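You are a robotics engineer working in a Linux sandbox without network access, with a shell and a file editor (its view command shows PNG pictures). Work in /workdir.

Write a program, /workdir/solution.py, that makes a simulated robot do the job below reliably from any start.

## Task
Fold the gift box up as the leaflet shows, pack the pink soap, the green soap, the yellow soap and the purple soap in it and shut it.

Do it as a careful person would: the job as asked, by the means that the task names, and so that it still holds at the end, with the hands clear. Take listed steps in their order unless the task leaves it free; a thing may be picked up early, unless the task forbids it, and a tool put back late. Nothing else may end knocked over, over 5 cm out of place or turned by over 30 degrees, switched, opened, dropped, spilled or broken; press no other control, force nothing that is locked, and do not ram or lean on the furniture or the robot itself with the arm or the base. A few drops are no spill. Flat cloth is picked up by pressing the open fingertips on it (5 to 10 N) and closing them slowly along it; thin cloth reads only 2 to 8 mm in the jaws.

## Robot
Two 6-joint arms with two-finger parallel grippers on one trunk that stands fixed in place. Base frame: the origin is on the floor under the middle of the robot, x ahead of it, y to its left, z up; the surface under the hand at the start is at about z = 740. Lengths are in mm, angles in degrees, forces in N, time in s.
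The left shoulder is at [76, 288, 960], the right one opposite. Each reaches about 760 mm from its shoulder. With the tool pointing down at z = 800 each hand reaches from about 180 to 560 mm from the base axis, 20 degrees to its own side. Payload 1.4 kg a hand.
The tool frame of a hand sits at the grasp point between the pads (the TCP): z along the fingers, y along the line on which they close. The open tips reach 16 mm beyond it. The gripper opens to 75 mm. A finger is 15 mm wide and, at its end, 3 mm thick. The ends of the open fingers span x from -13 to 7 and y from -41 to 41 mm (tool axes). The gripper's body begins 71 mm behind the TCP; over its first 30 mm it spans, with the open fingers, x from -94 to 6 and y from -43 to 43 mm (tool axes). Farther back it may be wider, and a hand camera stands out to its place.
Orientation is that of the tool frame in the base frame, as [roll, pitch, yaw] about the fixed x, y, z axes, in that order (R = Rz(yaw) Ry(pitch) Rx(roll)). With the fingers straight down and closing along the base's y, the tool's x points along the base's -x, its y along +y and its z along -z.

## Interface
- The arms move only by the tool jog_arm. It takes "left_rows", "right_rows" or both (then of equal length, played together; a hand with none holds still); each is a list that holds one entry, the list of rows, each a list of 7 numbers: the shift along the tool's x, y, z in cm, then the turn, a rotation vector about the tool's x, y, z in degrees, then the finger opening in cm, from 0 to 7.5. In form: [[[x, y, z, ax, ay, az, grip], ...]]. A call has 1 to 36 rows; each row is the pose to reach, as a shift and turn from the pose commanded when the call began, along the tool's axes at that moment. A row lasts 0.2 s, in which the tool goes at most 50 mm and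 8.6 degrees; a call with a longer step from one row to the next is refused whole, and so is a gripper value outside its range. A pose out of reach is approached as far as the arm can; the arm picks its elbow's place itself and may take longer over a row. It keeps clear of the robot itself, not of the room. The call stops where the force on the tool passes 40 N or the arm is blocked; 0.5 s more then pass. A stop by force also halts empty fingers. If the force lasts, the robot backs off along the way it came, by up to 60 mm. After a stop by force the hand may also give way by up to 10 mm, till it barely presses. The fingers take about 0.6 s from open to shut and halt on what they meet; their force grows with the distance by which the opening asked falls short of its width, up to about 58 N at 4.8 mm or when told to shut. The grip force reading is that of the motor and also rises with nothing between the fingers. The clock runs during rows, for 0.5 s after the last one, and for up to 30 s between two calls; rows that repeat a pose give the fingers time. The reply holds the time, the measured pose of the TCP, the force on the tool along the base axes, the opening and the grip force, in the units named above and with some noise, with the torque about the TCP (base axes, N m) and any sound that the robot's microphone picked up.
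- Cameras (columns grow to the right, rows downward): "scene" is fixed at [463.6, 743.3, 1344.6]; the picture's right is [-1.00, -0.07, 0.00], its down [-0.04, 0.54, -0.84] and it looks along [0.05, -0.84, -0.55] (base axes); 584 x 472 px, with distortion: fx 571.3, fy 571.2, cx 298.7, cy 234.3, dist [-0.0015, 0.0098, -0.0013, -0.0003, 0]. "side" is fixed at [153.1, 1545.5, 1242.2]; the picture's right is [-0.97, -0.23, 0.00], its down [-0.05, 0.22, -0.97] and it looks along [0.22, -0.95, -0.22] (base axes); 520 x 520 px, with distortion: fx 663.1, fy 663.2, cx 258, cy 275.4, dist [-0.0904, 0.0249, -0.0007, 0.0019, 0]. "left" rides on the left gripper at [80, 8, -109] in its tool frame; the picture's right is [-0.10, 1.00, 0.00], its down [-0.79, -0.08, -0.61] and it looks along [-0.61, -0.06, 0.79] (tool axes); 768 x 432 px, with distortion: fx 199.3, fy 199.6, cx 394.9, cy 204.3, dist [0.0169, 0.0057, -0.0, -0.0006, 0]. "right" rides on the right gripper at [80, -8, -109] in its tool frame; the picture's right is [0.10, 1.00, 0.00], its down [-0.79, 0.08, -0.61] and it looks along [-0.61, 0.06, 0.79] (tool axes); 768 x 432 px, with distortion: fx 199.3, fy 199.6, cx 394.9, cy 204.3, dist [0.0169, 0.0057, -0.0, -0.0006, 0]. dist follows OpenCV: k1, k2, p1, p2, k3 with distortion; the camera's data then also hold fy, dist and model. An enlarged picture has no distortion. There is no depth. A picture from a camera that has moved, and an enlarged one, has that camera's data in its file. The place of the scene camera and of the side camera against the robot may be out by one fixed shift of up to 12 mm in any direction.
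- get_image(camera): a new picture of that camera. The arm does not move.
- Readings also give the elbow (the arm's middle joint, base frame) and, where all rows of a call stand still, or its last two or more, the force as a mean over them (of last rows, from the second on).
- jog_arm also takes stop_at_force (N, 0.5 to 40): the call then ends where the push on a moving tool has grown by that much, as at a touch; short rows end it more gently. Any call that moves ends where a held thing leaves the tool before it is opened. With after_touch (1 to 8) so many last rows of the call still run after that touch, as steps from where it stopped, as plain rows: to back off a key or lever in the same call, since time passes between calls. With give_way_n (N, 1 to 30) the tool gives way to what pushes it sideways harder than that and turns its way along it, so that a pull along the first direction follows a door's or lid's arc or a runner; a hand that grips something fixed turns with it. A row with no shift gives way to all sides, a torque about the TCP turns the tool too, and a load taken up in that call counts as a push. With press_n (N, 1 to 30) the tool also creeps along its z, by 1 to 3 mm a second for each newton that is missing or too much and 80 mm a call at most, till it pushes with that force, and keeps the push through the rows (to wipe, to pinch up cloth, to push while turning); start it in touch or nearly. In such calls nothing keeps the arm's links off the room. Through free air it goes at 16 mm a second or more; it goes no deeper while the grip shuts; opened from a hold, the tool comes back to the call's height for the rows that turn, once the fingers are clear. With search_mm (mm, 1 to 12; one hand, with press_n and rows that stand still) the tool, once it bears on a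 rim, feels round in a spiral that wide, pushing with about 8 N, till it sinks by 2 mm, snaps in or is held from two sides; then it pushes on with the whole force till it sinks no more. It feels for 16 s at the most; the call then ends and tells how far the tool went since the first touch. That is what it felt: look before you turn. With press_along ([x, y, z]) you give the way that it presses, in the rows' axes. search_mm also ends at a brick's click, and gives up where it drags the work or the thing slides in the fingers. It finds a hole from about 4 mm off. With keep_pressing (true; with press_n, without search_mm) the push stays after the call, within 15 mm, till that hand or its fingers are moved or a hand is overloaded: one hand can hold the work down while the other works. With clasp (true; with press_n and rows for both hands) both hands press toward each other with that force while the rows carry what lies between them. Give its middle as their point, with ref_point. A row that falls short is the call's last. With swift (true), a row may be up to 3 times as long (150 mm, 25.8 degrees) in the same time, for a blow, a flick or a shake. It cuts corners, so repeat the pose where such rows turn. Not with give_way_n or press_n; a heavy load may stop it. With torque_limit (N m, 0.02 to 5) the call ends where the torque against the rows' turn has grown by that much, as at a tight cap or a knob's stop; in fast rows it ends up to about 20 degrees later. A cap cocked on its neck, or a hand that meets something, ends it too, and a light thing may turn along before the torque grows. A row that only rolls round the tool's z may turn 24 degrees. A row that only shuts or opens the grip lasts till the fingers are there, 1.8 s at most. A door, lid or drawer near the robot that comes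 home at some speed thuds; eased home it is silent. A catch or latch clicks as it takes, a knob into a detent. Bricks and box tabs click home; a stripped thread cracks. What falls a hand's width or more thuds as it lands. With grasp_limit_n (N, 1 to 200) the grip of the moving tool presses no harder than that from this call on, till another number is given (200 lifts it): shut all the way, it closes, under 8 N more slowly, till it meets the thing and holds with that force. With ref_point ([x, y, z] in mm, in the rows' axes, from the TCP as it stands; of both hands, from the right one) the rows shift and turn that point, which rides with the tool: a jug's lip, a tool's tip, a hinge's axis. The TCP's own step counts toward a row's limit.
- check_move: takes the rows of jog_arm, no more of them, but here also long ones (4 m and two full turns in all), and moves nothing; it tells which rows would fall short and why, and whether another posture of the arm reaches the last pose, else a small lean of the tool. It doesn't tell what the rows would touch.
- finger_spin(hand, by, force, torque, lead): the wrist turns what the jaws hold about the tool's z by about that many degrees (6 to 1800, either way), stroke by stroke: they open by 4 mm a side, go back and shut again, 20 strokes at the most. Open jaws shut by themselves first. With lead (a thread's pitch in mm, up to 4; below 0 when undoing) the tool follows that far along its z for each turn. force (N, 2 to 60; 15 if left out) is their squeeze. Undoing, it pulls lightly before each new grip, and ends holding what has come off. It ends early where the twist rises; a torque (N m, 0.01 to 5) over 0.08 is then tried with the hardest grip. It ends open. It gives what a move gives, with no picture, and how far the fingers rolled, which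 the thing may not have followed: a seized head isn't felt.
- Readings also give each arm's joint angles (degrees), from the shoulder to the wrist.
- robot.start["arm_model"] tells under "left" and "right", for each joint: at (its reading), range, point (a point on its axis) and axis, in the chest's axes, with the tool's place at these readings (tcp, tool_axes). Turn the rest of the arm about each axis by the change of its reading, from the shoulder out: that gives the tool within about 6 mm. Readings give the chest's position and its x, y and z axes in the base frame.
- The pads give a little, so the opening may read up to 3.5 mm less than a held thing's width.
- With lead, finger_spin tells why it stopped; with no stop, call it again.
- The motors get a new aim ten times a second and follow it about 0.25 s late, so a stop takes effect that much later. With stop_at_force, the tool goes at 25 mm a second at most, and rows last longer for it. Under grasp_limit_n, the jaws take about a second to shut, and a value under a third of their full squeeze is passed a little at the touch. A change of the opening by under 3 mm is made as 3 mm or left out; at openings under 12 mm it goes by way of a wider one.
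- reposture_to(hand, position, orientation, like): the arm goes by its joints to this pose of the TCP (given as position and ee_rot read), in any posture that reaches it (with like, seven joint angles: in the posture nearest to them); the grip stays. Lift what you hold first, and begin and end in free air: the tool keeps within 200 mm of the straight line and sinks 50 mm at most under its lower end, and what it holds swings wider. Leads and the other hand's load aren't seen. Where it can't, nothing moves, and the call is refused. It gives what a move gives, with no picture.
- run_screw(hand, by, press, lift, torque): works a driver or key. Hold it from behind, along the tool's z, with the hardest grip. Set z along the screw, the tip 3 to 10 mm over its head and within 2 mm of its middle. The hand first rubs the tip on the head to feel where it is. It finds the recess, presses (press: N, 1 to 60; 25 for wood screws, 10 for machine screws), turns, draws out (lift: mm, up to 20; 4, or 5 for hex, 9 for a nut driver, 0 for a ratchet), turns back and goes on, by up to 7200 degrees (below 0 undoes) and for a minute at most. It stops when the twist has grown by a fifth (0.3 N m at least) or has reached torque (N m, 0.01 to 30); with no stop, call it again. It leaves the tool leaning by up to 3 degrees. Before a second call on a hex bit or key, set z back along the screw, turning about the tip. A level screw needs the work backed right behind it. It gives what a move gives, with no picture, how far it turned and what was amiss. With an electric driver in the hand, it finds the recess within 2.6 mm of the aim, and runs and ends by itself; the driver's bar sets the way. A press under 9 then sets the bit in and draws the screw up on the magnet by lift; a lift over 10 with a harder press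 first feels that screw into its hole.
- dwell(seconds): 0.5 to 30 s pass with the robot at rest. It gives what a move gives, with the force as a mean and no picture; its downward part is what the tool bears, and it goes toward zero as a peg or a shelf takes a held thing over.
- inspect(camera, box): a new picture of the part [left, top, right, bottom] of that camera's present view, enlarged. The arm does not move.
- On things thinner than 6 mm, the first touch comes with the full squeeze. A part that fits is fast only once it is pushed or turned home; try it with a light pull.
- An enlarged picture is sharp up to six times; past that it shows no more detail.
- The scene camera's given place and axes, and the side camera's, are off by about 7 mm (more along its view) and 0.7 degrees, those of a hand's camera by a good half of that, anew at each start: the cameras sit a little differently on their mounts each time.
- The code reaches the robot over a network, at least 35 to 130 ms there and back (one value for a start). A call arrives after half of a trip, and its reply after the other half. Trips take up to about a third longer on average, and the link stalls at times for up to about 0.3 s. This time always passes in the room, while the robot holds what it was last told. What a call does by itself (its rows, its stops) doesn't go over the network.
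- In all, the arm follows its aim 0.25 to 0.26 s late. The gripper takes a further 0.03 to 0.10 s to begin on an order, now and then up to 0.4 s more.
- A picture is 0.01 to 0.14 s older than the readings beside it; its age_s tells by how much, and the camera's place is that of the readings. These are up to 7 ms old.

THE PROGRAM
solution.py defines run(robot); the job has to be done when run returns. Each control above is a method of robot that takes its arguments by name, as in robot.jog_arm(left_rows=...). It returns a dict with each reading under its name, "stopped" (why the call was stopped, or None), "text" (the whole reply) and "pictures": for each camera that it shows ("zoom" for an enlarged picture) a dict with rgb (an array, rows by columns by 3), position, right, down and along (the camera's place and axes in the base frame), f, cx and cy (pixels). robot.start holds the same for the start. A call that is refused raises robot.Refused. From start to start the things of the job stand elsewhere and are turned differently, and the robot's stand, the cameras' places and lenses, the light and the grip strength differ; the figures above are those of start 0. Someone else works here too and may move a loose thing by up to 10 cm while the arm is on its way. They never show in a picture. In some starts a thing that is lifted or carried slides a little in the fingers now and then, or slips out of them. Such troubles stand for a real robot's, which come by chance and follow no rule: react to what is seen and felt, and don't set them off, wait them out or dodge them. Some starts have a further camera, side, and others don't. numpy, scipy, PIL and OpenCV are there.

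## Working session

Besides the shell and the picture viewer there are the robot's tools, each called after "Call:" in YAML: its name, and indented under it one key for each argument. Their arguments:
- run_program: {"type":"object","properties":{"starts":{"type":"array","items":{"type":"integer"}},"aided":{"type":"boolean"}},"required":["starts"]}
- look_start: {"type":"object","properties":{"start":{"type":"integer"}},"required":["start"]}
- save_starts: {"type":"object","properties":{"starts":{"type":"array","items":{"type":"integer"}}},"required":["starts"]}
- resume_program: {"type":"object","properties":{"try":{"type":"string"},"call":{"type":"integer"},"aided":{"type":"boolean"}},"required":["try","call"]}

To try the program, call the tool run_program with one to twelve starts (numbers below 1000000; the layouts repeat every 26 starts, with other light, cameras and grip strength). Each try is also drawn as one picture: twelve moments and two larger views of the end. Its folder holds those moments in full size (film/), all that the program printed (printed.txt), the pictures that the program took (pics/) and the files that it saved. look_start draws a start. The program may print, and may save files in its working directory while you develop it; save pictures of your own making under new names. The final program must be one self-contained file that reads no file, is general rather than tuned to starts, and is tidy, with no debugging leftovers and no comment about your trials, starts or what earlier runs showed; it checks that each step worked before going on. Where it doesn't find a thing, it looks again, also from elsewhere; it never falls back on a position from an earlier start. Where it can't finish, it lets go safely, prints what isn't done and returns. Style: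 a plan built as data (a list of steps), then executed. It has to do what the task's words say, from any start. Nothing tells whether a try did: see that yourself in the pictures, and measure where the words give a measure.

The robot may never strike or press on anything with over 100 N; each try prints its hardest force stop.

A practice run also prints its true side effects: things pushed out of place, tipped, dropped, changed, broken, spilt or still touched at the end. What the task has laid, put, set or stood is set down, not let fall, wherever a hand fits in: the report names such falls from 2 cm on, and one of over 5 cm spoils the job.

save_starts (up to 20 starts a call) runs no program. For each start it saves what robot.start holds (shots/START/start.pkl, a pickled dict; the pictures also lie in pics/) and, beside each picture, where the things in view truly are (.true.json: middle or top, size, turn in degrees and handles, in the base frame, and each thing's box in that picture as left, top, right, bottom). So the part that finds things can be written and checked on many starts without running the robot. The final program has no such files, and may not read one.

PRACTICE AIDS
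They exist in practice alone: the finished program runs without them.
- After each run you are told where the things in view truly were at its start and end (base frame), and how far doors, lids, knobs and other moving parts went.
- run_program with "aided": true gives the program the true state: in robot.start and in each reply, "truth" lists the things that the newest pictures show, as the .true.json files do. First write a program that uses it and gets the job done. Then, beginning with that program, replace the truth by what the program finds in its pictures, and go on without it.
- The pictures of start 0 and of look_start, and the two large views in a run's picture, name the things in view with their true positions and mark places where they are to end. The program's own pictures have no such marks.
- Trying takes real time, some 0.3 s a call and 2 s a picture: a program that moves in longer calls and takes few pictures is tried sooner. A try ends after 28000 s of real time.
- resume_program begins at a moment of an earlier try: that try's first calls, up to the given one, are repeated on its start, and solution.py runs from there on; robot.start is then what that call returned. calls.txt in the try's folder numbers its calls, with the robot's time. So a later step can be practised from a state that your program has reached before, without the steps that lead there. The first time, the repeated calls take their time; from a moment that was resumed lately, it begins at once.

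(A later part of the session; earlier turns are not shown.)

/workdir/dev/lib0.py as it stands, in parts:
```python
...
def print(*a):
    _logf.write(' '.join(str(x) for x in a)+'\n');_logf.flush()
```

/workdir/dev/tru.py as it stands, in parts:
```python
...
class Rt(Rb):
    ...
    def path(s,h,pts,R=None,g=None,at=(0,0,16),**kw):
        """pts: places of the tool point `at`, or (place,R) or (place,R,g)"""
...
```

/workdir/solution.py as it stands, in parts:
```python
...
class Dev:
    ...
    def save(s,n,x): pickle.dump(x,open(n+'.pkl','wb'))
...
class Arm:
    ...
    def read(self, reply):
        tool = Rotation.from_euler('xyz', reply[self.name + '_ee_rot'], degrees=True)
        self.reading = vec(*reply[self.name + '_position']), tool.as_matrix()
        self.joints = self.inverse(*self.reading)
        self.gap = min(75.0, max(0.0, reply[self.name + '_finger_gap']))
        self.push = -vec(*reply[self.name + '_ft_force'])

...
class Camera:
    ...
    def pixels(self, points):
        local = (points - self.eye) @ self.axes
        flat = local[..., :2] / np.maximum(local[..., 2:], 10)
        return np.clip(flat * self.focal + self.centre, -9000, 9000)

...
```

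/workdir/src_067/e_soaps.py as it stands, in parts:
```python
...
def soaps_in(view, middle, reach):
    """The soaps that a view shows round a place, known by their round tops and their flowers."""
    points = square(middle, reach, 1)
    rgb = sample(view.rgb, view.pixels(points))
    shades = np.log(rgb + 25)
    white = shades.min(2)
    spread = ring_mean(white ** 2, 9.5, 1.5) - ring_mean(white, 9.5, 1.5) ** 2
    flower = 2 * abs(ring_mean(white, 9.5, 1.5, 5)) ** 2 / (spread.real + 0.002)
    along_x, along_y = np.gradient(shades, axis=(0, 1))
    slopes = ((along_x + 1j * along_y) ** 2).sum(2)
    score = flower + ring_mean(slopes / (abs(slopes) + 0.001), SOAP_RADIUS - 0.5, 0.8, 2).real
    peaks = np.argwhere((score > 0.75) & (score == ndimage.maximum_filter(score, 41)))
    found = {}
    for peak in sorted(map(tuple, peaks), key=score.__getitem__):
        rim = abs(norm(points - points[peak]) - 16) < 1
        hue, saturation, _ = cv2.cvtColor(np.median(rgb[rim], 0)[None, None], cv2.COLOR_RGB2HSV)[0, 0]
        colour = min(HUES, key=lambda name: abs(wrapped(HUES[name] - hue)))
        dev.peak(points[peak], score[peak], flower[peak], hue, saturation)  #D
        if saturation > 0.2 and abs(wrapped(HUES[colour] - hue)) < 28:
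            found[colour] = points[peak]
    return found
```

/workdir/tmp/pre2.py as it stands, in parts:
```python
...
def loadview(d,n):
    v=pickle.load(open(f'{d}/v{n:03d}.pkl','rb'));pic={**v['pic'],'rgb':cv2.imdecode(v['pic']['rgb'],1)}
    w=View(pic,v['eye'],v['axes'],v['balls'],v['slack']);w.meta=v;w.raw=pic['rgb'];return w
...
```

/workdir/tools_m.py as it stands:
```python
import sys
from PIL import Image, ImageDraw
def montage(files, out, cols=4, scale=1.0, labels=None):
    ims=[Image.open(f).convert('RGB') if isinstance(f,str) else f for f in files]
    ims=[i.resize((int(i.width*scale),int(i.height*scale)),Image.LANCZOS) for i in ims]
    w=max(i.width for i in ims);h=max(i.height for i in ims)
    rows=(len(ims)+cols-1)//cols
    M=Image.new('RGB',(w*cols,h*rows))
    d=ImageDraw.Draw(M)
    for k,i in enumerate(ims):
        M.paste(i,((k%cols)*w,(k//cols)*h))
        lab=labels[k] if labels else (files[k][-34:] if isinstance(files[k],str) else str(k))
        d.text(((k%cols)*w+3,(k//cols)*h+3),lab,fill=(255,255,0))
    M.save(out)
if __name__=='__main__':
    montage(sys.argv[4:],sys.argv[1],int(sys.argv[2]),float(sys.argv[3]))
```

```bash
cd /workdir && cat src/f_work.py; ls dev; cat dev/head.py 2>/dev/null | head -150
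```

```text
# ---------------------------------------------------------------- looking and getting about

FLAT = dict.fromkeys(NAMES, 0.0)
ROUGH, CALIBRATED = (12, 3.0), (1.5, 0.2)  # the slack of a hand's camera
PARKING = [vec(out, *reach, lean, roll) for out in (-60, -40, -22)  # joint angles
           for reach in ((10, 92, 68), (-14, 118, 66)) for lean in (90, 115)
           for roll in range(-90, 91, 45)]


class Sighting:
    """Where a hand's camera was seen to be against the blank, and what the joints read."""

    def __init__(self, arm, view, pose, information):
        self.arm, self.joints = arm, arm.joints
        self.eye, self.axes, self.pose = view.eye, view.axes, pose
        spread = np.linalg.inv(information + np.eye(6) / 100) + np.diag([0.4] * 3 + [0.01] * 3)
        self.whiten = np.linalg.inv(np.linalg.cholesky(spread))

    def miss(self, pose):
        """By how many standard deviations the arm's model misses it if the blank lies so."""
        eye, axes = self.arm.true_camera(self.joints)
        (origin, turn), (seen_origin, seen_turn) = placement(pose), placement(self.pose)
        back = seen_turn @ turn.T
        return self.whiten @ np.r_[seen_origin + back @ (eye - origin) - self.eye,
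                                   rotation_vector(back @ axes @ self.axes.T)]


class Workplace(Body):
    """The robot, with what it knows of the box and the table."""

    def __init__(self, robot):
        super().__init__(robot)
        pictures = robot.start['pictures']
        self.lenses = {name: {**picture, 'rgb': picture['rgb'][..., :0]}
                       for name, picture in pictures.items()}
        self.scene, self.scene_slack = camera_pose(pictures['scene']), (7, 0.7)
        self.hand_slack = ROUGH
        self.box = self.table = None
        self.soaps = {}  # where the top of each soap was last seen
        self.packed = {}  # where in the box frame those lie that are packed
        self.borrowed = {}  # from where an arm has taken the soap that it holds
        self.parked = set()
        self.tries, self.setbacks = Counter(), Counter()

    def camera(self, arm=None, aim=None):
        """The scene camera, or an arm's camera as it stands or would stand at an aim."""
        if not arm:
            return Camera(self.lenses['scene'], *self.scene)
        joints = arm.joints_at(aim)[0] if aim else arm.joints
        return Camera(self.lenses[arm.name], *arm.true_camera(joints))

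    def view(self, arm=None, points=None):
        """A picture from an arm's or the scene camera, framing some points if it sees them."""
        camera = self.camera(arm)
        balls = np.vstack([each.balls(each.actual().but(gap=each.gap)) for each in self.arms])
        low, high = ZERO[:2], camera.size
        if points is not None:
            pixels = camera.pixels(points[camera.sees(points, balls)])
            if len(pixels) < 0.08 * len(points):
                return None
            margin = 15 + 0.12 * np.ptp(pixels, axis=0).max()
            low, high = np.maximum(pixels.min(0) - margin, 0), np.minimum(pixels.max(0) + margin, high)
        reply = self.robot.inspect(camera=arm.name if arm else 'scene',
                                   box=[int(edge) for edge in (*low, *high)])
        picture = reply['pictures']['zoom']
        if arm:
            view = View(picture, *arm.true_camera(arm.joints_behind(picture)), balls, self.hand_slack)
        else:
            view = View(picture, *self.scene, balls, self.scene_slack)
        dev.view(self, view, arm, picture, balls)  #D
        return view

    def views(self, points=None):
        return [view for arm in (None, *self.arms) if (view := self.view(arm, points))]

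    def clearance(self, arm, aim):
        """How far an arm at an aim stays from the other, its limits, the box and all around."""
        other, balls = self.other(arm), arm.balls(aim)
        gaps = [apart(balls, other.balls(other.aim)) - 8, 8 * (arm.spare(aim) + 2)]
        if self.table:
            gaps.append(self.table.clearance(balls[:, :3], balls[:, 3]).min())
            gaps.append(apart(balls, np.pad(self.box.points(), ((0, 0), (0, 1)))))
        return min(gaps)

    def travel(self, arm, goal):
        """Take a hand through free air to a goal, as clear of everything as its ends allow."""
        def clearance(way):
            halves = [start.toward(end, 0.5) for start, end in zip(way[:-2], way[1:-1])]
            return min(self.clearance(arm, aim) for aim in way[:-1] + halves)

        options = []
        for height in (60, 85, 120, 160, 210, 260):
            way = arm.arc(goal, height)
            options.append((clearance(way), way))
            if options[-1][0] > 20:
                break
        room, way = max(options, key=lambda option: option[0])
        if room < min(0, self.clearance(arm, arm.aim), self.clearance(arm, goal)) - 6:
            raise Setback(f'the {arm.name} hand has no free way')
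        self.parked.discard(arm.name)
        self.move({arm: way + [goal]}, step=40, turn=7.5)

    def lower_first(self, goals):
        """The arms by the room that they have above them, at their goals or where they are."""
        def headroom(arm):
            own, others = (goals.get(each, each.aim) for each in (arm, self.other(arm)))
            return apart(arm.balls(own.shifted(80 * UP)), self.other(arm).balls(others))

        return sorted(self.arms, key=headroom)

    def park(self, *arms):
        """Put arms aside where they hide least from the scene camera and see most themselves."""
        points = self.box.points() if self.box else MAP[45:75:4, 90:150:4].reshape(-1, 3)

        def merit(arm, aim):
            balls = arm.balls(aim)
            return (2 * self.camera().sees(points, balls).mean()
                    + self.camera(arm, aim).sees(points, balls).mean()
                    + min(self.clearance(arm, aim), 40) / 10)

        for arm in self.lower_first({})[::-1]:
            if arm in arms and arm.name not in self.parked:
                self.travel(arm, max(map(arm.aim_at, PARKING), key=lambda aim: merit(arm, aim)))
                self.parked.add(arm.name)

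    def withdraw(self):
        """Let go of whatever the hands touch and put the arms aside, as far as that goes."""
        for arm in self.arms:
            with suppress(Setback):
                self.put_back(arm)
            with suppress(Setback):
                if self.table and arm.name not in self.parked:
                    self.let_go(arm, min(75, arm.gap + 25))
        for arm in self.arms * 2:
            with suppress(Setback):
                self.park(arm)

    def viewpoints(self, arm, points, count, seed=0):
        """Unlike poses from which a hand's camera sees the points well, in a short round."""
        poses = []
        for values in np.random.default_rng(seed).uniform(
                [280, -250, 805, 0, 0, 0], [580, 450, 920, 360, 35, 360], (2000, 6)):
            aim = Aim(values[:3], leaning(*values[3:]), 75)
            if arm.spare(aim) > 8 and self.clearance(arm, aim) > 35:
                camera = self.camera(arm, aim)
                seen = camera.sees(points, arm.balls(aim)).mean()
                poses.append((seen - norm(camera.eye - points.mean(0)) / 700, arm.joints_at(aim)[0]))
        poses = [joints for _, joints in sorted(poses, key=lambda pose: -pose[0])[:6 * count]]
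        chosen = [arm.joints]
        for _ in range(min(count, len(poses))):
            distances = norm((np.array(poses)[:, None] - chosen) * [2, 1.5, 1.5, 1.5, 1.5, 0.5])
            chosen.append(poses.pop(distances.min(1).argmax()))
        here, aims = chosen.pop(0), []
        while chosen:
            here = chosen.pop(abs(np.array(chosen) - here).max(1).argmin())
            aims.append(arm.aim_at(here))
        return aims

    def look_from_elsewhere(self, points, seed):
        arm = min(self.arms, key=lambda arm: norm(arm.base - points.mean(0)))
        self.park(self.other(arm))
        for aim in self.viewpoints(arm, points, 1, seed):
            self.travel(arm, aim)

    def look(self, *loose, moving_on=True):
        """Bring the box's model up to date; loose lists the folds that it may now have.

        If the pictures leave doubt, the hands make room and look from other sides.
        """
        for attempt in range(6):
            views = self.views(self.box.points() if attempt < 3 else None)
            box, lead = tracked(self.box, views, loose)
            if lead < 0 and attempt > 1:
                box, lead = tracked(searched(self.box.angles, views)[0], views, loose)
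            sure = lead > max(3, 9 - 2 * attempt)
            dev.looked(self, box, sure, views, loose)  #D
            if sure or not moving_on:
                self.box = box
                return sure
            if len(self.parked) < 2 and not attempt:
                self.park(*self.arms)
            else:
                self.look_from_elsewhere(self.box.points(), attempt)
        raise Stuck('the box cannot be made out')

    def spot_soaps(self, middle, reach):
        """Note the soaps that show round a place, as the nearest camera sees them."""
        found = {}
        for view in sorted(self.views(square(middle, reach, 10).reshape(-1, 3)),
                           key=lambda view: -norm(view.eye[:2] - middle[:2])):
            found.update(soaps_in(view, middle, reach))
        origin, axes = placement(self.box.pose)
        for colour, top in found.items():
            self.soaps[colour], self.packed[colour] = top, ((top - origin) @ axes)[:2]
            if (abs(self.packed[colour] - [0, 3]) > [57, 31]).any():
                del self.packed[colour]
        dev.spotted(self, found)  #D
        return found

    def find_soap(self, colour):
        """Look for a soap where it last was, then all over the table, then from elsewhere."""
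        tiles = MAP[25:125:25, 25:175:25].reshape(-1, 3)
        tiles = tiles[self.table.footing(tiles) > -60]
        in_box = placement(self.box.pose)[0]
        last = self.soaps.get(colour, in_box)
        for attempt, target in enumerate([last, in_box, *tiles[::2]]):
            places = [(last, 55), *((tile, 110) for tile in tiles[norm(tiles - last).argsort()])]
            if any(colour in self.spot_soaps(*place) for place in places):
                return
            self.look_from_elsewhere(square(target, 70, 10).reshape(-1, 3), attempt)
        raise Stuck(f'the {colour} soap is nowhere to be seen')

    def holds_soap(self, arm):
        return arm.name in self.borrowed and abs(arm.gap - 2 * SOAP_RADIUS) < 7

    def take_up(self, arm, aim):
        self.borrowed[arm.name] = aim
        arm.aim = aim
        self.move({arm: [aim] * 6}, grasp_limit_n=14)
        dev.soap('gripped', self, arm)  #D
        self.move({arm: [arm.lifted(aim, 65)]})
        if not self.holds_soap(arm):
            raise Setback('there is no soap between the fingers')

    def set_down(self, arm, aim):
        self.move({arm: [aim.shifted(UP * 12)]})
        self.move({arm: [aim] * 2}, step=5)
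        dev.soap('lowered', self, arm)  #D
        del self.borrowed[arm.name]
        self.move({arm: [aim.but(gap=RELEASING)] * 2}, grasp_limit_n=200)
        self.move({arm: [arm.lifted(arm.aim, 85)]})

    def put_back(self, arm):
        """Set a soap that is still in the hand down where it came from."""
        if self.holds_soap(arm):
            aim = self.borrowed[arm.name]
            arm.aim = arm.aim.but(point=arm.actual(TIP).point, at=TIP, gap=HOLDING)
            self.travel(arm, arm.lifted(aim, 60))
            self.set_down(arm, aim)
        self.borrowed.pop(arm.name, None)

    def survey(self):
        """Find the flat blank and chart the table around it."""
        views = self.views()
        box, _ = refined(searched(FLAT, views)[0], views, COARSE)
        due, shown = support(box, views)
        if shown.sum() < max(100, 0.5 * due.sum()):
            self.parked.clear()
            self.park(*self.arms)
            raise Setback('the blank is not in sight')
        self.box, self.table = box, Table(views, box)

    def sightings(self, arm, views):
        """Look at the blank from many sides; each view gives the camera's place against it."""
        found = []
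        for aim in self.viewpoints(arm, self.box.points(), 12):
            try:
                self.travel(arm, aim)
            except Setback:
                continue
            view = self.view(arm)
            swivel(view, self.box)
            box, information = refined(self.box, [view], COARSE)
            due, shown = support(box, [view])
            if shown.sum() > max(80, 0.65 * due.sum()):
                found.append(Sighting(arm, view, box.pose, information))
                views.append(view)
        self.park(arm)
        if len(found) < 6:
            raise Setback(f'the {arm.name} camera saw the blank too seldom')
        return found

    def calibrate(self):
        """Find the errors of both arms and of the scene camera from pictures of the blank."""
        def misses(values):
            for arm, errors in zip(self.arms, values[3:].reshape(2, 4, 6)):
                arm.offset, arm.sag, arm.mount, arm.foot = USUAL_ERRORS + ERROR_SPREAD * errors
            pose = self.box.pose + values[:3]
            return np.r_[values[3:], np.ravel([sighting.miss(pose) for sighting in found])]

        self.survey()
        self.park(*self.arms)
        views = []
        found = self.sightings(self.arms[0], views) + self.sightings(self.arms[1], views)
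        values = least_squares(misses, np.zeros(51), loss='soft_l1', f_scale=2).x
        good = norm(misses(values)[48:].reshape(-1, 6)) < 6
        dev.log('calibrated', self.box.pose + values[:3] - dev.truth_pose(), len(found), np.sort(norm(misses(values)[48:].reshape(-1, 6)))[[len(found) // 2, -3, -2, -1]], 'worst', abs(values[3:]).max(), abs(values[3:]).argmax())  #D
        found = list(itertools.compress(found, good))
        values = least_squares(misses, values).x
        misses(values)
        for arm in self.arms:
            arm.aim = arm.actual()
        if np.count_nonzero(~good) > 2:
            raise Setback('the blank has moved meanwhile')
        self.box, self.hand_slack = Box(self.box.pose + values[:3], FLAT), CALIBRATED
        for view, sighting in zip(itertools.compress(views, good), found):
            view.eye, view.axes = sighting.arm.true_camera(sighting.joints)
        self.calibrate_scene()
        self.table = Table([*itertools.compress(views, good), *self.views()], self.box)

    def get_ready(self):
        for _ in range(3):
            with suppress(Setback):
                return self.calibrate()
        raise Stuck('the blank cannot be made out')

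    def calibrate_scene(self):
        view = self.view(None, self.box.points())
        if view:
            refined(self.box, [view], COARSE, pose_slack=0.01)
            due, shown = support(self.box, [view])
            dev.log('scene', view.eye - self.scene[0], due.sum(), shown.sum())  #D
            if shown.sum() > max(150, 0.6 * due.sum()):
                self.scene, self.scene_slack = (view.eye, view.axes), (1.0, 0.05)
box.py
e1.py
e10.py
e11.py
e2.py
e3.py
e4.py
e5.py
e6.py
e7.py
e8.py
e9.py
flatfit.py
head.py
kin.py
lib0.py
mo.py
mock.py
ops.py
prim.py
probe.py
shut4.py
tail.py
tru.py
two.py
x1.py
x2.py
x3.py
import pickle, time as _time, zlib, base64, builtins, numpy as np
SH={'front wall':'front','wall top':'top','inner wall':'inner','back wall':'back','right side':'s+','left side':'s-','right front ear':'fe+','left front ear':'fe-','right back ear':'be+','left back ear':'be-','right wing':'w+','left wing':'w-','lid':'lid','flap':'flap'}
class Dev:
    def __init__(s): s.f=open('log.txt','w');s.truth=[];s.n=0;s.clock=0;s.t0=_time.time();s.A={};s.P=None;s.tilt=0;s.fit=None;s.fresh=set();s.cheat=False
    def log(s,*a):
        with np.printoptions(suppress=True,precision=1,linewidth=250):
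            s.f.write('%4.0f '%s.clock+' '.join('%.1f'%x if isinstance(x,float) else str(x) for x in a)+'\n');s.f.flush()
    def truth_pose(s): return np.zeros(3) if s.P is None else s.P
    def take(s,truth):
        TN={'lid flap':'flap','right lid wing':'right wing','left lid wing':'left wing'}
        for t in truth or []:
            if 'now' in t and t['name'].startswith('gift'): n=TN.get(t['name'][9:],t['name'][9:]);s.A[n]=t['now'];s.fresh.add(n)
            if t['name']=='gift box': s.P=np.array([*t['centre'][:2],t['yaw']]);s.tilt=t['tilt'];s.fresh.add('P')
        if truth: s.truth=truth
    def reply(s,body,r):
        s.clock=r['clock'];s.fresh=set();s.take(r.get('truth'))
        for ln in r['text'].split('\n'):
            if not ln.startswith(('clock','left_','right_','stops so far','chest','left joints','right joints','truth')): s.log('    TEXT',ln)
        with open('hist.pkl','ab') as f: pickle.dump(dict(r={k:v for k,v in r.items() if k!='pictures'},arms=[dict(command=a.command,joints=a.joints,heading=a.heading,aim=dict(a.aim.__dict__),actual=dict(a.actual().__dict__)) for a in body.arms]),f)
    def view(s,job,view,arm,pic,balls):
        import cv2
        s.n+=1;view.number=s.n
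        pickle.dump(dict(name=arm.name if arm else 'scene',pic={**pic,'rgb':cv2.imencode('.jpg',pic['rgb'],[cv2.IMWRITE_JPEG_QUALITY,98,cv2.IMWRITE_JPEG_SAMPLING_FACTOR,0x111111])[1]},eye=view.eye,axes=view.axes,balls=balls,slack=view.slack[[0,3]],clock=s.clock),open('v%03d.pkl'%s.n,'wb'))
    def angles(s,A,only=None): return ' '.join('%s=%.0f'%(SH[n],a) for n,a in A.items() if n in SH and (n in only if only is not None else abs(a)>1.5))
    def looked(s,job,box,sure,views,loose):
        err='';loose=[n for f in loose for n in f[0]]
        if s.P is not None:
            s.take(job.robot.dwell(seconds=.5).get('truth'));s.clock+=0
            d=box.pose-s.P;d[2]=(d[2]+180)%360-180
            err='err %s '%d.round(1)+' '.join('%s:%.0f'%(SH[n],s.A[n]) for n in SH if n in s.fresh and abs(s.A[n]-box.angles[n])>3.5)
        s.log('  look' if sure else '  UNSURE',[getattr(v,'number',0) for v in views],s.fit,box.pose,s.angles(box.angles,loose),err)
        with open('looks.pkl','ab') as f: pickle.dump(dict(n=[getattr(v,'number',0) for v in views],before=(job.box.pose,job.box.angles),after=(box.pose,box.angles),loose=loose,sure=sure,P=s.P,A={n:a for n,a in s.A.items() if n in s.fresh},clock=s.clock),f)
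    def note(s,tag,hand,only=()):
        a=hand.arm;o,B=hand.frame;x=a.actual();f=lambda v:'[%.0f %.0f %.0f]'%tuple(B.T@v)
        s.log('    '+tag,a.name[0],'lag',f(a.aim.point-x.point),'F',f(a.push),'g %.1f'%a.gap,'tip',f(x.tcp+x.axes@TIP-o),'z',f(x.axes[:,2]*57.3),s.angles({n:v for n,v in s.A.items() if n in s.fresh},only),'tilt %s'%s.tilt if s.tilt else '')
    def tab(s,tag,h):
        A=s.A
        if 'inner wall' in A:
            R,o=panel_frame(A,'inner wall');tag+=' %.1f %.1f %.1f tab %.1f %.1f'%(A['front wall'],A['wall top'],A['inner wall'],*(o+R@vec(0,-166.5,0))[1:])
        s.note(tag,h,())
    def peak(s,*a): pass
    def true_soaps(s): return np.array([t['centre']+[t['tilt']] for t in s.truth if t['name']=='soap']).reshape(-1,4)
    def spotted(s,job,found):
        if found: s.log('    spotted',*['%s %s'%(c[:2],job.packed[c].round() if c in job.packed else p[:2].round()) for c,p in found.items()])
    def soap(s,tag,job,arm,colour=None):
        x=arm.actual(TIP);T=s.true_soaps();o=''
        if len(T) and s.P is not None:
            T=T-np.r_[s.P[:2]-job.box.pose[:2],0,0];t=T[norm(T[:,:2]-x.point[:2]).argmin()];o='soap-tip %s z %.0f tilt %.0f'%((t[:2]-x.point[:2]).round(),t[2],t[3])
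        s.log('    '+tag,'lag',arm.aim.point-x.point,'z %.1f'%x.point[2],'F',arm.push.round(),'g %.1f'%arm.gap,'tilt %.0f'%np.degrees(np.arccos(-x.axes[2,2])),o)
    def save(s,n,x): pickle.dump(x,open(n+'.pkl','wb'))
    def mark(s,job,name): marker(job,name)
    def step(s,job,step): s.log('==',step if type(step).__name__!='Slide' else 'slide to %s'%step.poses[-1].round(),job.box.pose,'real %.0f'%(_time.time()-s.t0))
ROLLED=('front wall','wall top','inner wall','left side','right side','left front ear','right front ear');LIDDED=('back wall','lid','flap','left wing','right wing')
dev=Dev()
```

```bash
cd /workdir && for s in 61 38 44; do echo == $s; grep -E 'DROP|parked|FAIL' runs/068_start$s/log.txt | cut -c1-250; done; tail -30 runs/068_start45/log.txt | cut -c1-200
```

```text
== 61
 149 DROP pink 0 [304. -56. 830.] views 81 83 [array([300., -51., 753.,   0.])]
 155   parked views 84 86 [[300.0, -51.0, 753.0, 0.0], [522.0, -224.0, 754.0, 0.0], [455.0, -212.0, 754.0, 0.0], [388.0, -200.0, 754.0, 0.0]]
 178 DROP green 0 [ 532. -116.  830.] views 90 91 [array([ 528., -109.,  750.,    0.])]
 183   parked views 92 93 [[300.0, -51.0, 753.0, 0.0], [528.0, -109.0, 750.0, 0.0], [454.0, -212.0, 754.0, 0.0], [387.0, -200.0, 754.0, 0.0]]
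 207 DROP yellow 0 [ 292. -188.  830.] views 98 99 [array([ 292., -187.,  750.,    0.])]
 213   parked views 100 101 [[300.0, -51.0, 753.0, 0.0], [528.0, -109.0, 750.0, 0.0], [292.0, -187.0, 750.0, 0.0], [387.0, -201.0, 754.0, 0.0]]
 236 DROP purple 0 [ 436. -116.  830.] views 106 107 [array([ 434., -118.,  750.,    0.])]
 242   parked views 108 109 [[300.0, -51.0, 753.0, 0.0], [528.0, -109.0, 750.0, 0.0], [292.0, -187.0, 750.0, 0.0], [434.0, -118.0, 750.0, 0.0]]
 266 DROP pink 25 [364.  16. 830.] views 116 118 [array([364.,  21., 753.,   0.])]
 271   parked views 119 121 [[364.0, 21.0, 753.0, 0.0], [528.0, -109.0, 750.0, 0.0], [292.0, -187.0, 750.0, 0.0], [434.0, -118.0, 750.0, 0.0]]
 296 DROP green 25 [340. -68. 830.] views 126 128 [array([325., -75., 752.,   6.])]
 301   parked views 129 131 [[364.0, 21.0, 753.0, 0.0], [325.0, -75.0, 752.0, 6.0], [292.0, -187.0, 750.0, 0.0], [434.0, -118.0, 750.0, 0.0]]
 324 DROP yellow 25 [460. -32. 830.] views 136 138 [array([462., -23., 753.,   0.])]
 330   parked views 139 141 [[364.0, 21.0, 753.0, 0.0], [325.0, -75.0, 752.0, 6.0], [462.0, -23.0, 753.0, 0.0], [434.0, -118.0, 750.0, 0.0]]
 353 DROP purple 25 [340. 100. 830.] views 146 148 [array([364.,  21., 753.,   0.]), array([349., 104., 753.,   0.])]
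 360   parked views 149 151 [[364.0, 21.0, 753.0, 0.0], [325.0, -76.0, 752.0, 6.0], [462.0, -23.0, 753.0, 0.0], [349.0, 104.0, 753.0, 0.0]]
 387 DROP pink 50 [460. 136. 830.] views 158 160 [array([466., 142., 753.,   0.])]
 392   parked views 161 163 [[466.0, 142.0, 753.0, 0.0], [325.0, -76.0, 752.0, 6.0], [462.0, -23.0, 753.0, 0.0], [349.0, 104.0, 753.0, 0.0]]
 418 DROP green 50 [ 292. -140.  830.] views 169 170 [array([ 279., -126.,  750.,    0.])]
 424   parked views 171 172 [[466.0, 142.0, 753.0, 0.0], [279.0, -126.0, 750.0, 0.0], [462.0, -23.0, 753.0, 0.0], [349.0, 104.0, 753.0, 0.0]]
 446 DROP yellow 50 [484.  40. 830.] views 179 181 [array([481.,  43., 753.,   0.])]
 452   parked views 182 184 [[466.0, 142.0, 753.0, 0.0], [279.0, -126.0, 750.0, 0.0], [481.0, 43.0, 753.0, 0.0], [349.0, 104.0, 753.0, 0.0]]
 475 DROP purple 50 [304.   4. 830.] views 191 193 [array([302.,   4., 753.,   0.])]
 482   parked views 194 196 [[466.0, 142.0, 753.0, 0.0], [279.0, -126.0, 750.0, 0.0], [481.0, 43.0, 753.0, 0.0], [302.0, 4.0, 753.0, 0.0]]
== 38
 150 DROP pink 0 [388.  88. 830.] views 80 82 [array([397.,  86., 753.,   0.])]
 156   parked views 83 85 [[397.0, 86.0, 753.0, 0.0], [332.0, -104.0, 754.0, 0.0], [392.0, -71.0, 754.0, 0.0], [452.0, -39.0, 754.0, 0.0]]
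 178 DROP green 0 [328.   4. 830.] views 90 92 [array([338.,   1., 750.,   0.])]
 185   parked views 93 95 [[397.0, 86.0, 753.0, 0.0], [338.0, 1.0, 750.0, 0.0], [392.0, -71.0, 754.0, 0.0], [452.0, -39.0, 754.0, 0.0]]
 208 DROP yellow 0 [304. 112. 830.] views 102 104 [array([314., 109., 752.,   8.])]
 216   parked views 105 107 [[397.0, 86.0, 753.0, 0.0], [338.0, 1.0, 750.0, 0.0], [314.0, 109.0, 752.0, 8.0], [452.0, -39.0, 754.0, 0.0]]
 228 FAIL purple high <= 0
 264 DROP pink 25 [496. 124. 830.] views 120 122 [array([512., 108., 753.,   0.])]
 269   parked views 123 125 [[512.0, 108.0, 753.0, 0.0], [338.0, 1.0, 750.0, 0.0], [313.0, 109.0, 752.0, 8.0], [451.0, -40.0, 754.0, 0.0]]
 282 FAIL green there is no soap between the fingers
 312 DROP yellow 25 [412. 160. 830.] views 136 138 [array([438., 145., 753.,   0.])]
 317   parked views 139 141 [[512.0, 108.0, 753.0, 0.0], [271.0, 26.0, 750.0, 0.0], [438.0, 145.0, 753.0, 0.0], [451.0, -40.0, 754.0, 0.0]]
 329 FAIL purple high <= 0
 368 DROP pink 50 [412.  64. 830.] views 154 156 [array([425.,  59., 752.,   6.])]
 373   parked views 157 159 [[425.0, 59.0, 752.0, 6.0], [271.0, 26.0, 750.0, 0.0], [439.0, 145.0, 753.0, 0.0], [452.0, -41.0, 754.0, 0.0]]
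 394 DROP green 50 [532.  88. 830.] views 170 172 [array([534.,  81., 750.,   0.])]
 402   parked views 173 175 [[425.0, 59.0, 752.0, 6.0], [534.0, 81.0, 750.0, 0.0], [439.0, 145.0, 753.0, 0.0], [452.0, -41.0, 754.0, 0.0]]
 425 DROP yellow 50 [352. 136. 830.] views 182 184 [array([368., 134., 753.,   0.])]
 430   parked views 185 187 [[425.0, 59.0, 752.0, 6.0], [534.0, 81.0, 750.0, 0.0], [368.0, 134.0, 753.0, 0.0], [452.0, -41.0, 754.0, 0.0]]
 441 FAIL purple high <= 0
== 44
 146 DROP pink 0 [424.  40. 830.] views 52 54 [array([423.,  42., 750.,   0.])]
 153   parked views 55 57 [[423.0, 42.0, 750.0, 0.0], [402.0, -72.0, 754.0, 0.0], [466.0, -96.0, 754.0, 0.0], [530.0, -119.0, 754.0, 0.0]]
 181 DROP green 0 [ 340. -152.  830.] views 98 98 [array([ 341., -146.,  750.,    0.])]
 187   parked views 99 99 [[423.0, 42.0, 750.0, 0.0], [341.0, -146.0, 750.0, 0.0], [466.0, -96.0, 754.0, 0.0], [530.0, -119.0, 754.0, 0.0]]
 200 FAIL yellow high <= 0
 235 FAIL purple high <= 0
 274 DROP pink 25 [388.  64. 830.] views 154 156 [array([369.,  69., 750.,   0.])]
 281   parked views 157 159 [[369.0, 69.0, 750.0, 0.0], [341.0, -146.0, 750.0, 0.0], [464.0, -96.0, 754.0, 0.0], [530.0, -119.0, 754.0, 0.0]]
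 306 DROP green 25 [ 328. -152.  830.] views 162 162 [array([ 326., -150.,  750.,    0.])]
 312   parked views 163 163 [[369.0, 69.0, 750.0, 0.0], [326.0, -150.0, 750.0, 0.0], [464.0, -96.0, 754.0, 0.0], [530.0, -119.0, 754.0, 0.0]]
 324 FAIL yellow high <= 0
 365 FAIL purple high <= 0
 407 DROP pink 50 [376.  52. 830.] views 227 229 [array([378.,  52., 750.,   0.])]
 412   parked views 230 232 [[378.0, 52.0, 750.0, 0.0], [326.0, -150.0, 750.0, 0.0], [463.0, -96.0, 754.0, 0.0], [530.0, -120.0, 754.0, 0.0]]
 435 DROP green 50 [472.   4. 830.] views 235 236 [array([475.,   9., 750.,   0.])]
 442   parked views 237 238 [[378.0, 52.0, 750.0, 0.0], [475.0, 9.0, 750.0, 0.0], [463.0, -96.0, 754.0, 0.0], [530.0, -120.0, 754.0, 0.0]]
 470 DROP yellow 50 [ 328. -152.  830.] views 243 243 [array([ 326., -145.,  750.,    0.])]
 475   parked views 244 244 [[378.0, 52.0, 750.0, 0.0], [475.0, 9.0, 750.0, 0.0], [326.0, -145.0, 750.0, 0.0], [530.0, -120.0, 754.0, 0.0]]
 501 FAIL purple high <= 0
 932     down l lag [1 1 -0] F [-1 3 -20] g 74.5 tip [75 179 1] z [-2 0 -57]  
 939     held l lag [-2 0 -1] F [-1 1 -17] g 22.8 tip [51 180 8] z [18 0 -55] w+=159 
 943   look [188, 189, 190] 664 0.86 [18] [547.2 115.   65.5] w+=89 err [ 0.2 -1.  -0.5] fe+:90
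 946 MARK 5 front=89 top=108 inner=72 s+=88 s-=89 fe+=79 fe-=77 be+=90 be-=91 w+=89 w-=90
 946 == fold the flap up [547.2 115.   65.5] real 1667
 946   way left [False] cost 0.0 rating [12.]
 951   look [191, 192, 193] 733 0.91 [] [546.4 115.1  65.6]  err [-0.6 -0.9 -0.4] inner:85
 953     settled left 0 [ 0.4 -0.1 -0.9]
 955     down l lag [1 0 -0] F [-0 0 -20] g 74.5 tip [-1 231 2] z [-0 -2 -57]  
 957     squeezed l lag [2 -2 2] F [1 -7 -28] g 67.9 tip [-2 232 0] z [-0 -2 -57] flap=0 
 963     held l lag [-0 -6 -3] F [-1 -4 -28] g 59.8 tip [0 230 19] z [-0 23 -52] flap=41 
 967   look [194, 195, 196] 783 0.92 [98] [545.5 116.2  65.6] flap=19 err [-0.5 -0.8 -0.4] top:94
 967 == fold the flap up [545.5 116.2  65.6] real 1704
 967   way left [False] cost 0.0 rating [12.]
 970   look [197, 198, 199] 761 0.92 [] [545.8 116.   65.7]  err [-0.2 -1.  -0.3] inner:85
 975     settled left 2 [-1.4 -0.2 -0.7]
 977     down l lag [1 -2 -0] F [-1 -2 -20] g 74.9 tip [-2 232 2] z [-0 -2 -57]  
 979     squeezed l lag [2 0 2] F [-0 -4 -29] g 65.1 tip [-2 228 -0] z [-0 -2 -57] flap=20 
 987     held l lag [-0 -6 -5] F [0 -5 -29] g 33.2 tip [0 216 14] z [-0 23 -53] flap=100 
 991   look [200, 201, 202] 731 0.92 [94] [545.5 116.3  65.6] flap=54 err [-0.5 -0.7 -0.4] top:94
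 994 MARK 6 front=89 top=107 inner=72 flap=54 s+=89 s-=88 fe+=78 fe-=78 be+=89 be-=90 w+=89 w-=89
 995 MARK 7 front=89 top=107 inner=72 flap=54 s+=89 s-=88 fe+=78 fe-=78 be+=89 be-=90 w+=89 w-=89
 995     spotted gr [ 446. -190.] pi [ 378. -189.]
 995     spotted gr [ 446. -190.] pi [ 378. -189.]
 995     spotted gr [ 446. -190.] pi [ 378. -190.]
1010     spotted pu [ 582. -196.]
1010     spotted pi [ 376. -192.] gr [ 446. -190.]
1010     spotted pu [ 582. -197.]
1010     spotted pi [ 378. -189.] gr [ 446. -190.]
1023 STUCK the yellow soap is nowhere to be seen
```

```bash
cd /workdir && cat tmp/pre2.py; cat tmp/mk.py; cat tmp/ed.py
```

```text
import glob,pickle,json,time,sys
class _D:
    def __getattr__(s,n): return lambda *a,**k:None
dev=_D()
for f in sorted(glob.glob('/workdir/src/[a-y]_*.py')): exec(compile(open(f).read(),f,'exec'))
np.set_printoptions(suppress=True,precision=1,linewidth=200)
sys.path.insert(0,'/workdir')
from tools_m import montage
from PIL import Image
def overlay(view,box,k=1):
    im=(255*(np.clip(view.rgb,0,255)/255)**.8).astype(np.uint8);im[view.clear<.5]=im[view.clear<.5]//2+np.array([0,0,70],np.uint8)
    im=cv2.resize(im,None,fx=k,fy=k)
    f=view.edges(box.panels(),EVERY_EDGE,1.6,3) if box is not None else None
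    if f:
        for u,c in zip(view.pixels(f[1]),f[-1]): cv2.circle(im,tuple(np.round((u+.5)*k-.5).astype(int)),1,(0,255,0) if c>.55 else (255,0,0),-1)
    return Image.fromarray(im)
def truebox(truth):
    TN={'lid flap':'flap','right lid wing':'right wing','left lid wing':'left wing'}
    A={TN.get(t['name'][9:],t['name'][9:]):t['now'] for t in truth if 'now' in t and t['name'].startswith('gift')}
    P=[vec(*t['centre'][:2],t['yaw']) for t in truth if t['name']=='gift box']
    return Box(P[0] if P else None,A)
def loadview(d,n):
    v=pickle.load(open(f'{d}/v{n:03d}.pkl','rb'));pic={**v['pic'],'rgb':cv2.imdecode(v['pic']['rgb'],1)}
    w=View(pic,v['eye'],v['axes'],v['balls'],v['slack']);w.meta=v;w.raw=pic['rgb'];return w
def hist(d):
    f=open(d+'/hist.pkl','rb');o=[]
    while 1:
        try:o.append(pickle.load(f))
        except EOFError:return o
def start_of(d): return pickle.load(open('/workdir/shots/%d/start.pkl'%(int(d.split('start')[1].split('_')[0].strip('/'))%26),'rb'))
TRUE={0:(457,23,77),1:(432,251,0),2:(391,85,-64),3:(444,163,23),4:(421,198,48),5:(440,179,-9),6:(402,166,21),7:(490,179,-90),8:(437,77,-89),9:(417,64,5),10:(470,127,79),11:(577,180,41),12:(432,240,-13),13:(454,32,5),14:(505,203,132),15:(499,68,-8),16:(532,185,-67),17:(481,248,95),18:(452,226,32),19:(477,80,-42),20:(494,29,-27),21:(415,97,-96),22:(401,130,-90),23:(475,98,102),24:(502,113,-23),25:(475,129,-21)}
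exec(open('/workdir/tmp/pre2.py').read())
import zlib
exec(open('/workdir/dev/tail.py').read().split('def marker')[0])
def mark(run,start,k): return thaw(pickle.loads(zlib.decompress(open(f'/workdir/runs/{run}_start{start}/mark_{k}.pkl','rb').read()))['work'])
def _p(p): return '/workdir/'+(p if '.' in p else 'src/'+p+'.py')
def sub(p,*pairs):
    p=_p(p);s=open(p).read()
    for a,b in zip(pairs[::2],pairs[1::2]):
        assert s.count(a)>=1,(p,a);s=s.replace(a,b)
    open(p,'w').write(s)
def between(p,a,b,new):
    p=_p(p);s=open(p).read();i=s.index(a);j=s.index(b,i+1) if b else len(s);open(p,'w').write(s[:i]+new+s[j:])
```

```bash
cd /workdir && ls runs/068_start45/v*.pkl | tail -3; grep -n "find_soap" -A10 solution.py | grep -n "enumerate" ; cat > tmp/v45.py <<'E'
exec(open('/workdir/tmp/pre2.py').read())
d='/workdir/runs/068_start45'
class P:
    def peak(s,p,score,fl,h,sat): print('     peak',p[:2],'%.2f %.2f h %.0f s %.2f'%(score,fl,h,sat))
    def __getattr__(s,n): return lambda *a,**k:None
dev=P()
import re
src=open('/workdir/src/e_soaps.py').read().replace('score > 0.75','score > 0.45');exec(src)
ims=[]
import os
for n in range(203,300):
    if not os.path.exists(f'{d}/v{n:03d}.pkl'): break
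    v=loadview(d,n)
    T=np.array([[379,-188,763.5],[447,-189,763.5],[515,-190,763.5],[583,-191,763.5]])
    px=v.pixels(T);h,w=v.rgb.shape[:2]
    ins=(px>0).all(1)&(px<[w,h]).all(1)
    if ins[2]:
        print(n,v.meta['name'],v.meta['clock'],v.rgb.shape,ins)
        soaps_in(v,T[2],110)
        ims.append(Image.fromarray(v.raw).resize((400,int(400*h/w))))
print(len(ims))
W=Image.new('RGB',(1600,800))
for i,im in enumerate(ims[:8]): W.paste(im,(400*(i%4),400*(i//4)))
W.save('/workdir/tmp/o.png')
E
python3 tmp/v45.py
```

```text
runs/068_start45/v337.pkl
runs/068_start45/v338.pkl
runs/068_start45/v339.pkl
7:1288-        for attempt, target in enumerate([last, in_box, *tiles[::2]][:99 if self.box.angles["lid"] else 2]):
209 scene 994.7 (475, 584, 3) [False False  True  True]
211 right 994.7 (435, 768, 3) [False  True  True False]
     peak [ 446. -190.] 1.26 0.60 h 162 s 0.47
215 scene 994.7 (475, 584, 3) [ True  True  True False]
     peak [ 446. -193.] 1.52 0.64 h 160 s 0.43
217 right 994.7 (435, 768, 3) [ True  True  True  True]
     peak [ 446. -190.] 1.55 0.64 h 162 s 0.46
226 right 994.7 (435, 768, 3) [ True  True  True  True]
     peak [ 446. -190.] 1.50 0.61 h 162 s 0.47
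231 right 994.7 (435, 768, 3) [ True  True  True  True]
     peak [ 446. -190.] 1.55 0.65 h 162 s 0.45
238 scene 994.7 (475, 584, 3) [False False  True  True]
240 right 994.7 (435, 768, 3) [False  True  True False]
     peak [ 446. -190.] 1.26 0.61 h 163 s 0.47
244 scene 994.7 (475, 584, 3) [ True  True  True False]
     peak [ 446. -193.] 1.53 0.64 h 161 s 0.43
246 right 994.7 (435, 768, 3) [ True  True  True  True]
     peak [ 446. -190.] 1.55 0.64 h 162 s 0.46
255 right 994.7 (435, 768, 3) [ True  True  True  True]
     peak [ 446. -190.] 1.50 0.61 h 162 s 0.48
260 right 994.7 (435, 768, 3) [ True  True  True  True]
     peak [ 446. -190.] 1.55 0.65 h 162 s 0.45
270 right 994.7 (435, 768, 3) [ True  True  True  True]
     peak [ 446. -190.] 1.55 0.66 h 162 s 0.44
275 right 994.7 (435, 768, 3) [ True  True  True  True]
     peak [ 446. -191.] 1.55 0.62 h 162 s 0.43
276 scene 994.7 (475, 584, 3) [False False  True  True]
277 right 994.7 (435, 768, 3) [ True  True  True  True]
     peak [ 446. -190.] 1.53 0.64 h 162 s 0.46
279 right 994.7 (435, 768, 3) [ True  True  True  True]
     peak [ 446. -190.] 1.57 0.67 h 162 s 0.44
281 right 994.7 (435, 768, 3) [False False  True  True]
283 right 994.7 (435, 768, 3) [ True  True  True False]
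     peak [ 446. -191.] 1.56 0.63 h 162 s 0.44
290 scene 1010.1 (475, 584, 3) [False  True  True  True]
     peak [ 439. -163.] 0.58 0.02 h 159 s 0.47
     peak [ 570. -159.] 0.60 0.00 h 266 s 0.41
     peak [ 446. -193.] 1.56 0.65 h 161 s 0.43
     peak [ 582. -195.] 1.59 0.66 h 264 s 0.39
291 left 1010.1 (435, 768, 3) [ True  True  True  True]
     peak [ 569. -168.] 0.51 0.01 h 265 s 0.39
     peak [ 581. -196.] 1.33 0.63 h 266 s 0.36
292 right 1010.1 (435, 768, 3) [False  True  True False]
     peak [ 446. -190.] 1.26 0.61 h 162 s 0.47
296 scene 1010.1 (475, 584, 3) [ True  True  True  True]
     peak [ 439. -163.] 0.57 0.02 h 159 s 0.48
     peak [ 572. -165.] 0.59 0.02 h 266 s 0.40
     peak [ 446. -193.] 1.54 0.63 h 160 s 0.44
     peak [ 582. -195.] 1.57 0.65 h 264 s 0.39
297 left 1010.1 (435, 768, 3) [ True  True  True  True]
     peak [ 570. -168.] 0.53 0.01 h 260 s 0.34
     peak [ 581. -196.] 1.54 0.62 h 267 s 0.36
298 right 1010.1 (435, 768, 3) [ True  True  True  True]
     peak [ 446. -190.] 1.56 0.65 h 162 s 0.46
25
```

View /workdir/tmp/o.png

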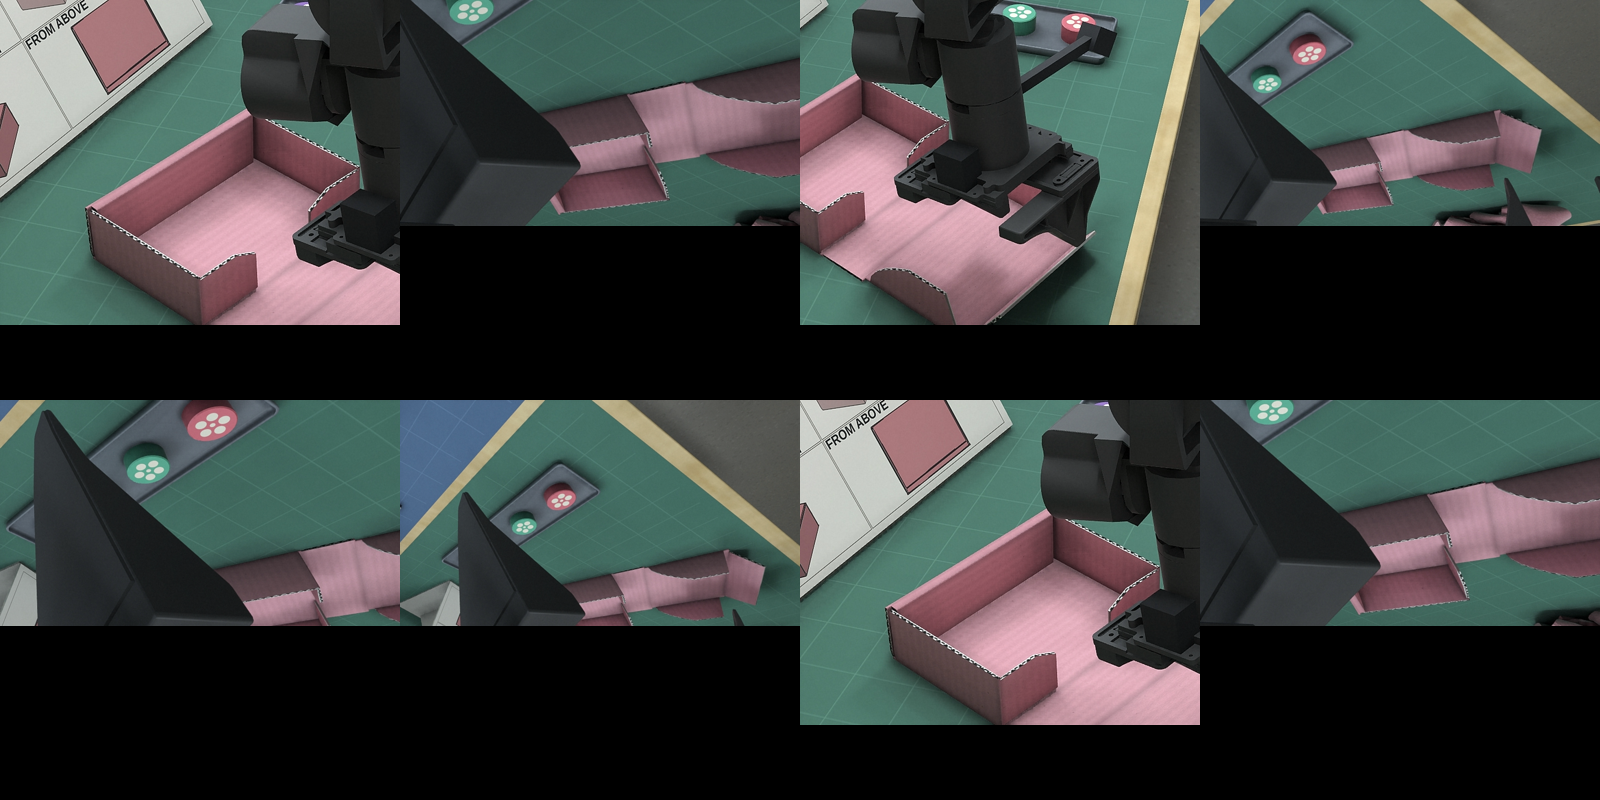

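```bash
cd /workdir && cat > tmp/v45b.py <<'E'
exec(open('/workdir/tmp/pre2.py').read())
d='/workdir/runs/068_start45'
W=Image.new('RGB',(1500,400))
for i,n in enumerate((296,297,298)):
    v=loadview(d,n);h,w=v.rgb.shape[:2]
    W.paste(Image.fromarray(v.raw).resize((500,int(500*h/w))),(500*i,0))
W.save('/workdir/tmp/o.png')
E
python3 tmp/v45b.py
```

```text
(no output)
```

View /workdir/tmp/o.png

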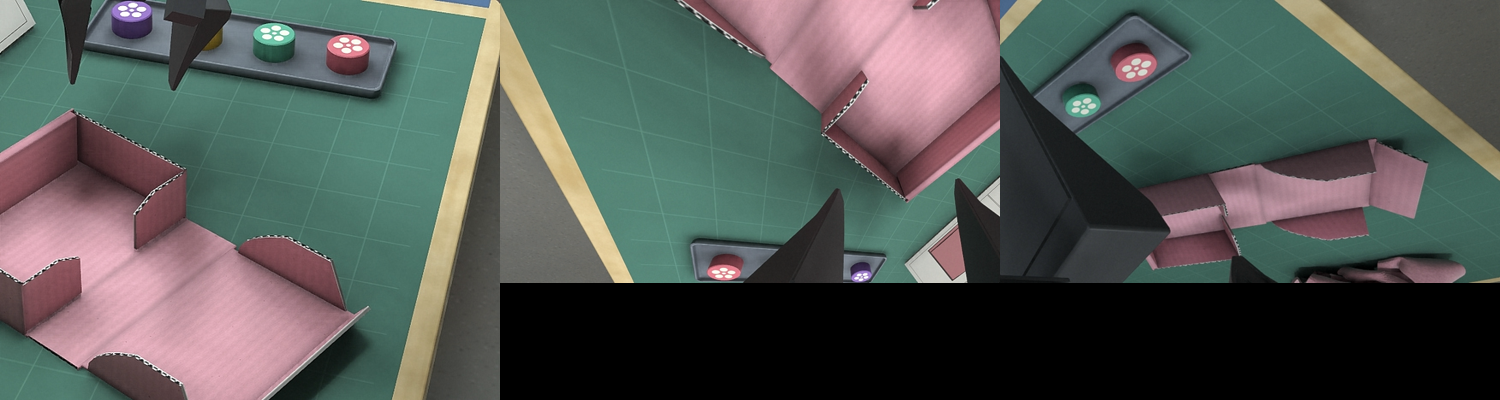

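```bash
cd /workdir && awk '$1>=262 && $1<=300' runs/068_start38/log.txt | cut -c1-200; cat tmp/h.py | head -30
```

```text
 264 DROP pink 25 [496. 124. 830.] views 120 122 [array([512., 108., 753.,   0.])]
 269   parked views 123 125 [[512.0, 108.0, 753.0, 0.0], [338.0, 1.0, 750.0, 0.0], [313.0, 109.0, 752.0, 8.0], [451.0, -40.0, 754.0, 0.0]]
 269     spotted gr [328.  -3.]
 274     spotted gr [326.   6.]
 276     settled left 1 [0.5 1.3 0. ]
 277     round lag [-0.5 -1.  -0.7] z 751.2 F [ 0. -1. -2.] g 58.0 tilt 21 soap-tip [-70.  24.] z 750 tilt 0
 281     gripped lag [ 0.1 -2.7  1.9] z 748.6 F [-0. -0. -1.] g 25.0 tilt 21 soap-tip [-69.  22.] z 750 tilt 0
 282 FAIL green there is no soap between the fingers
 289     spotted ye [300. 107.]
 294     spotted ye [299. 110.]
 296     settled left 0 [-0.9  1.4 -0.4]
 297     round lag [ 0.7 -0.  -0.8] z 751.3 F [-0.  2.  0.] g 58.2 tilt 21 soap-tip [1. 4.] z 752 tilt 8
 300     gripped lag [ 1.7 -1.7  0.7] z 749.8 F [ 0. -0. -1.] g 37.8 tilt 21 soap-tip [-0.  4.] z 752 tilt 6
"""h.py run start t0 t1 hand names"""
exec(open('/workdir/tmp/pre2.py').read())
SH={'front wall':'front','wall top':'top','inner wall':'inner','back wall':'back','right side':'s+','left side':'s-','right front ear':'fe+','left front ear':'fe-','right back ear':'be+','left back ear':'be-','right wing':'w+','left wing':'w-','lid':'lid','flap':'flap'}
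d=glob.glob(f'/workdir/runs/{sys.argv[1]}_start{sys.argv[2]}')[0];t0,t1=map(float,sys.argv[3:5]);P=None
cal=[l for l in open(d+'/log.txt') if ' err [' in l and float(l.split()[0])<t0+1];off=np.array(cal[-1].split('err [')[1].split(']')[0].split(),float) if cal else ZERO
for h in hist(d):
    r=h['r']
    if not r.get('truth'): continue
    b=truebox(r['truth']);P=b.pose if b.pose is not None else P
    if t0<=r['clock']<=t1:
        o,B=placement(P+off);s='%.1f'%r['clock'];f=lambda v:'[%.0f %.0f %.0f]'%tuple(B.T@v)
        for c in sys.argv[5]:
            a=h['arms'][c=='r'];n=('left','right')[c=='r'];x=a['actual'];tip=x['point']+x['axes']@(TIP-x['at'])
            s+=f" {c} tip{f(tip-o)} z{f(x['axes'][:,2]*57)} lag{f(a['aim']['point']-x['point'])} F{f(-np.array(r[n+'_ft_force']))} g{r[n+'_finger_gap']:.0f}"
        tl=[t['tilt'] for t in r['truth'] if t['name']=='gift box']
        print(s,'|',' '.join('%s=%.0f'%(SH[n],a) for n,a in b.angles.items() if SH[n] in sys.argv[6:]),P,tl[0] if tl and tl[0] else '','CLICK' if 'click' in r['text'] else '')
```

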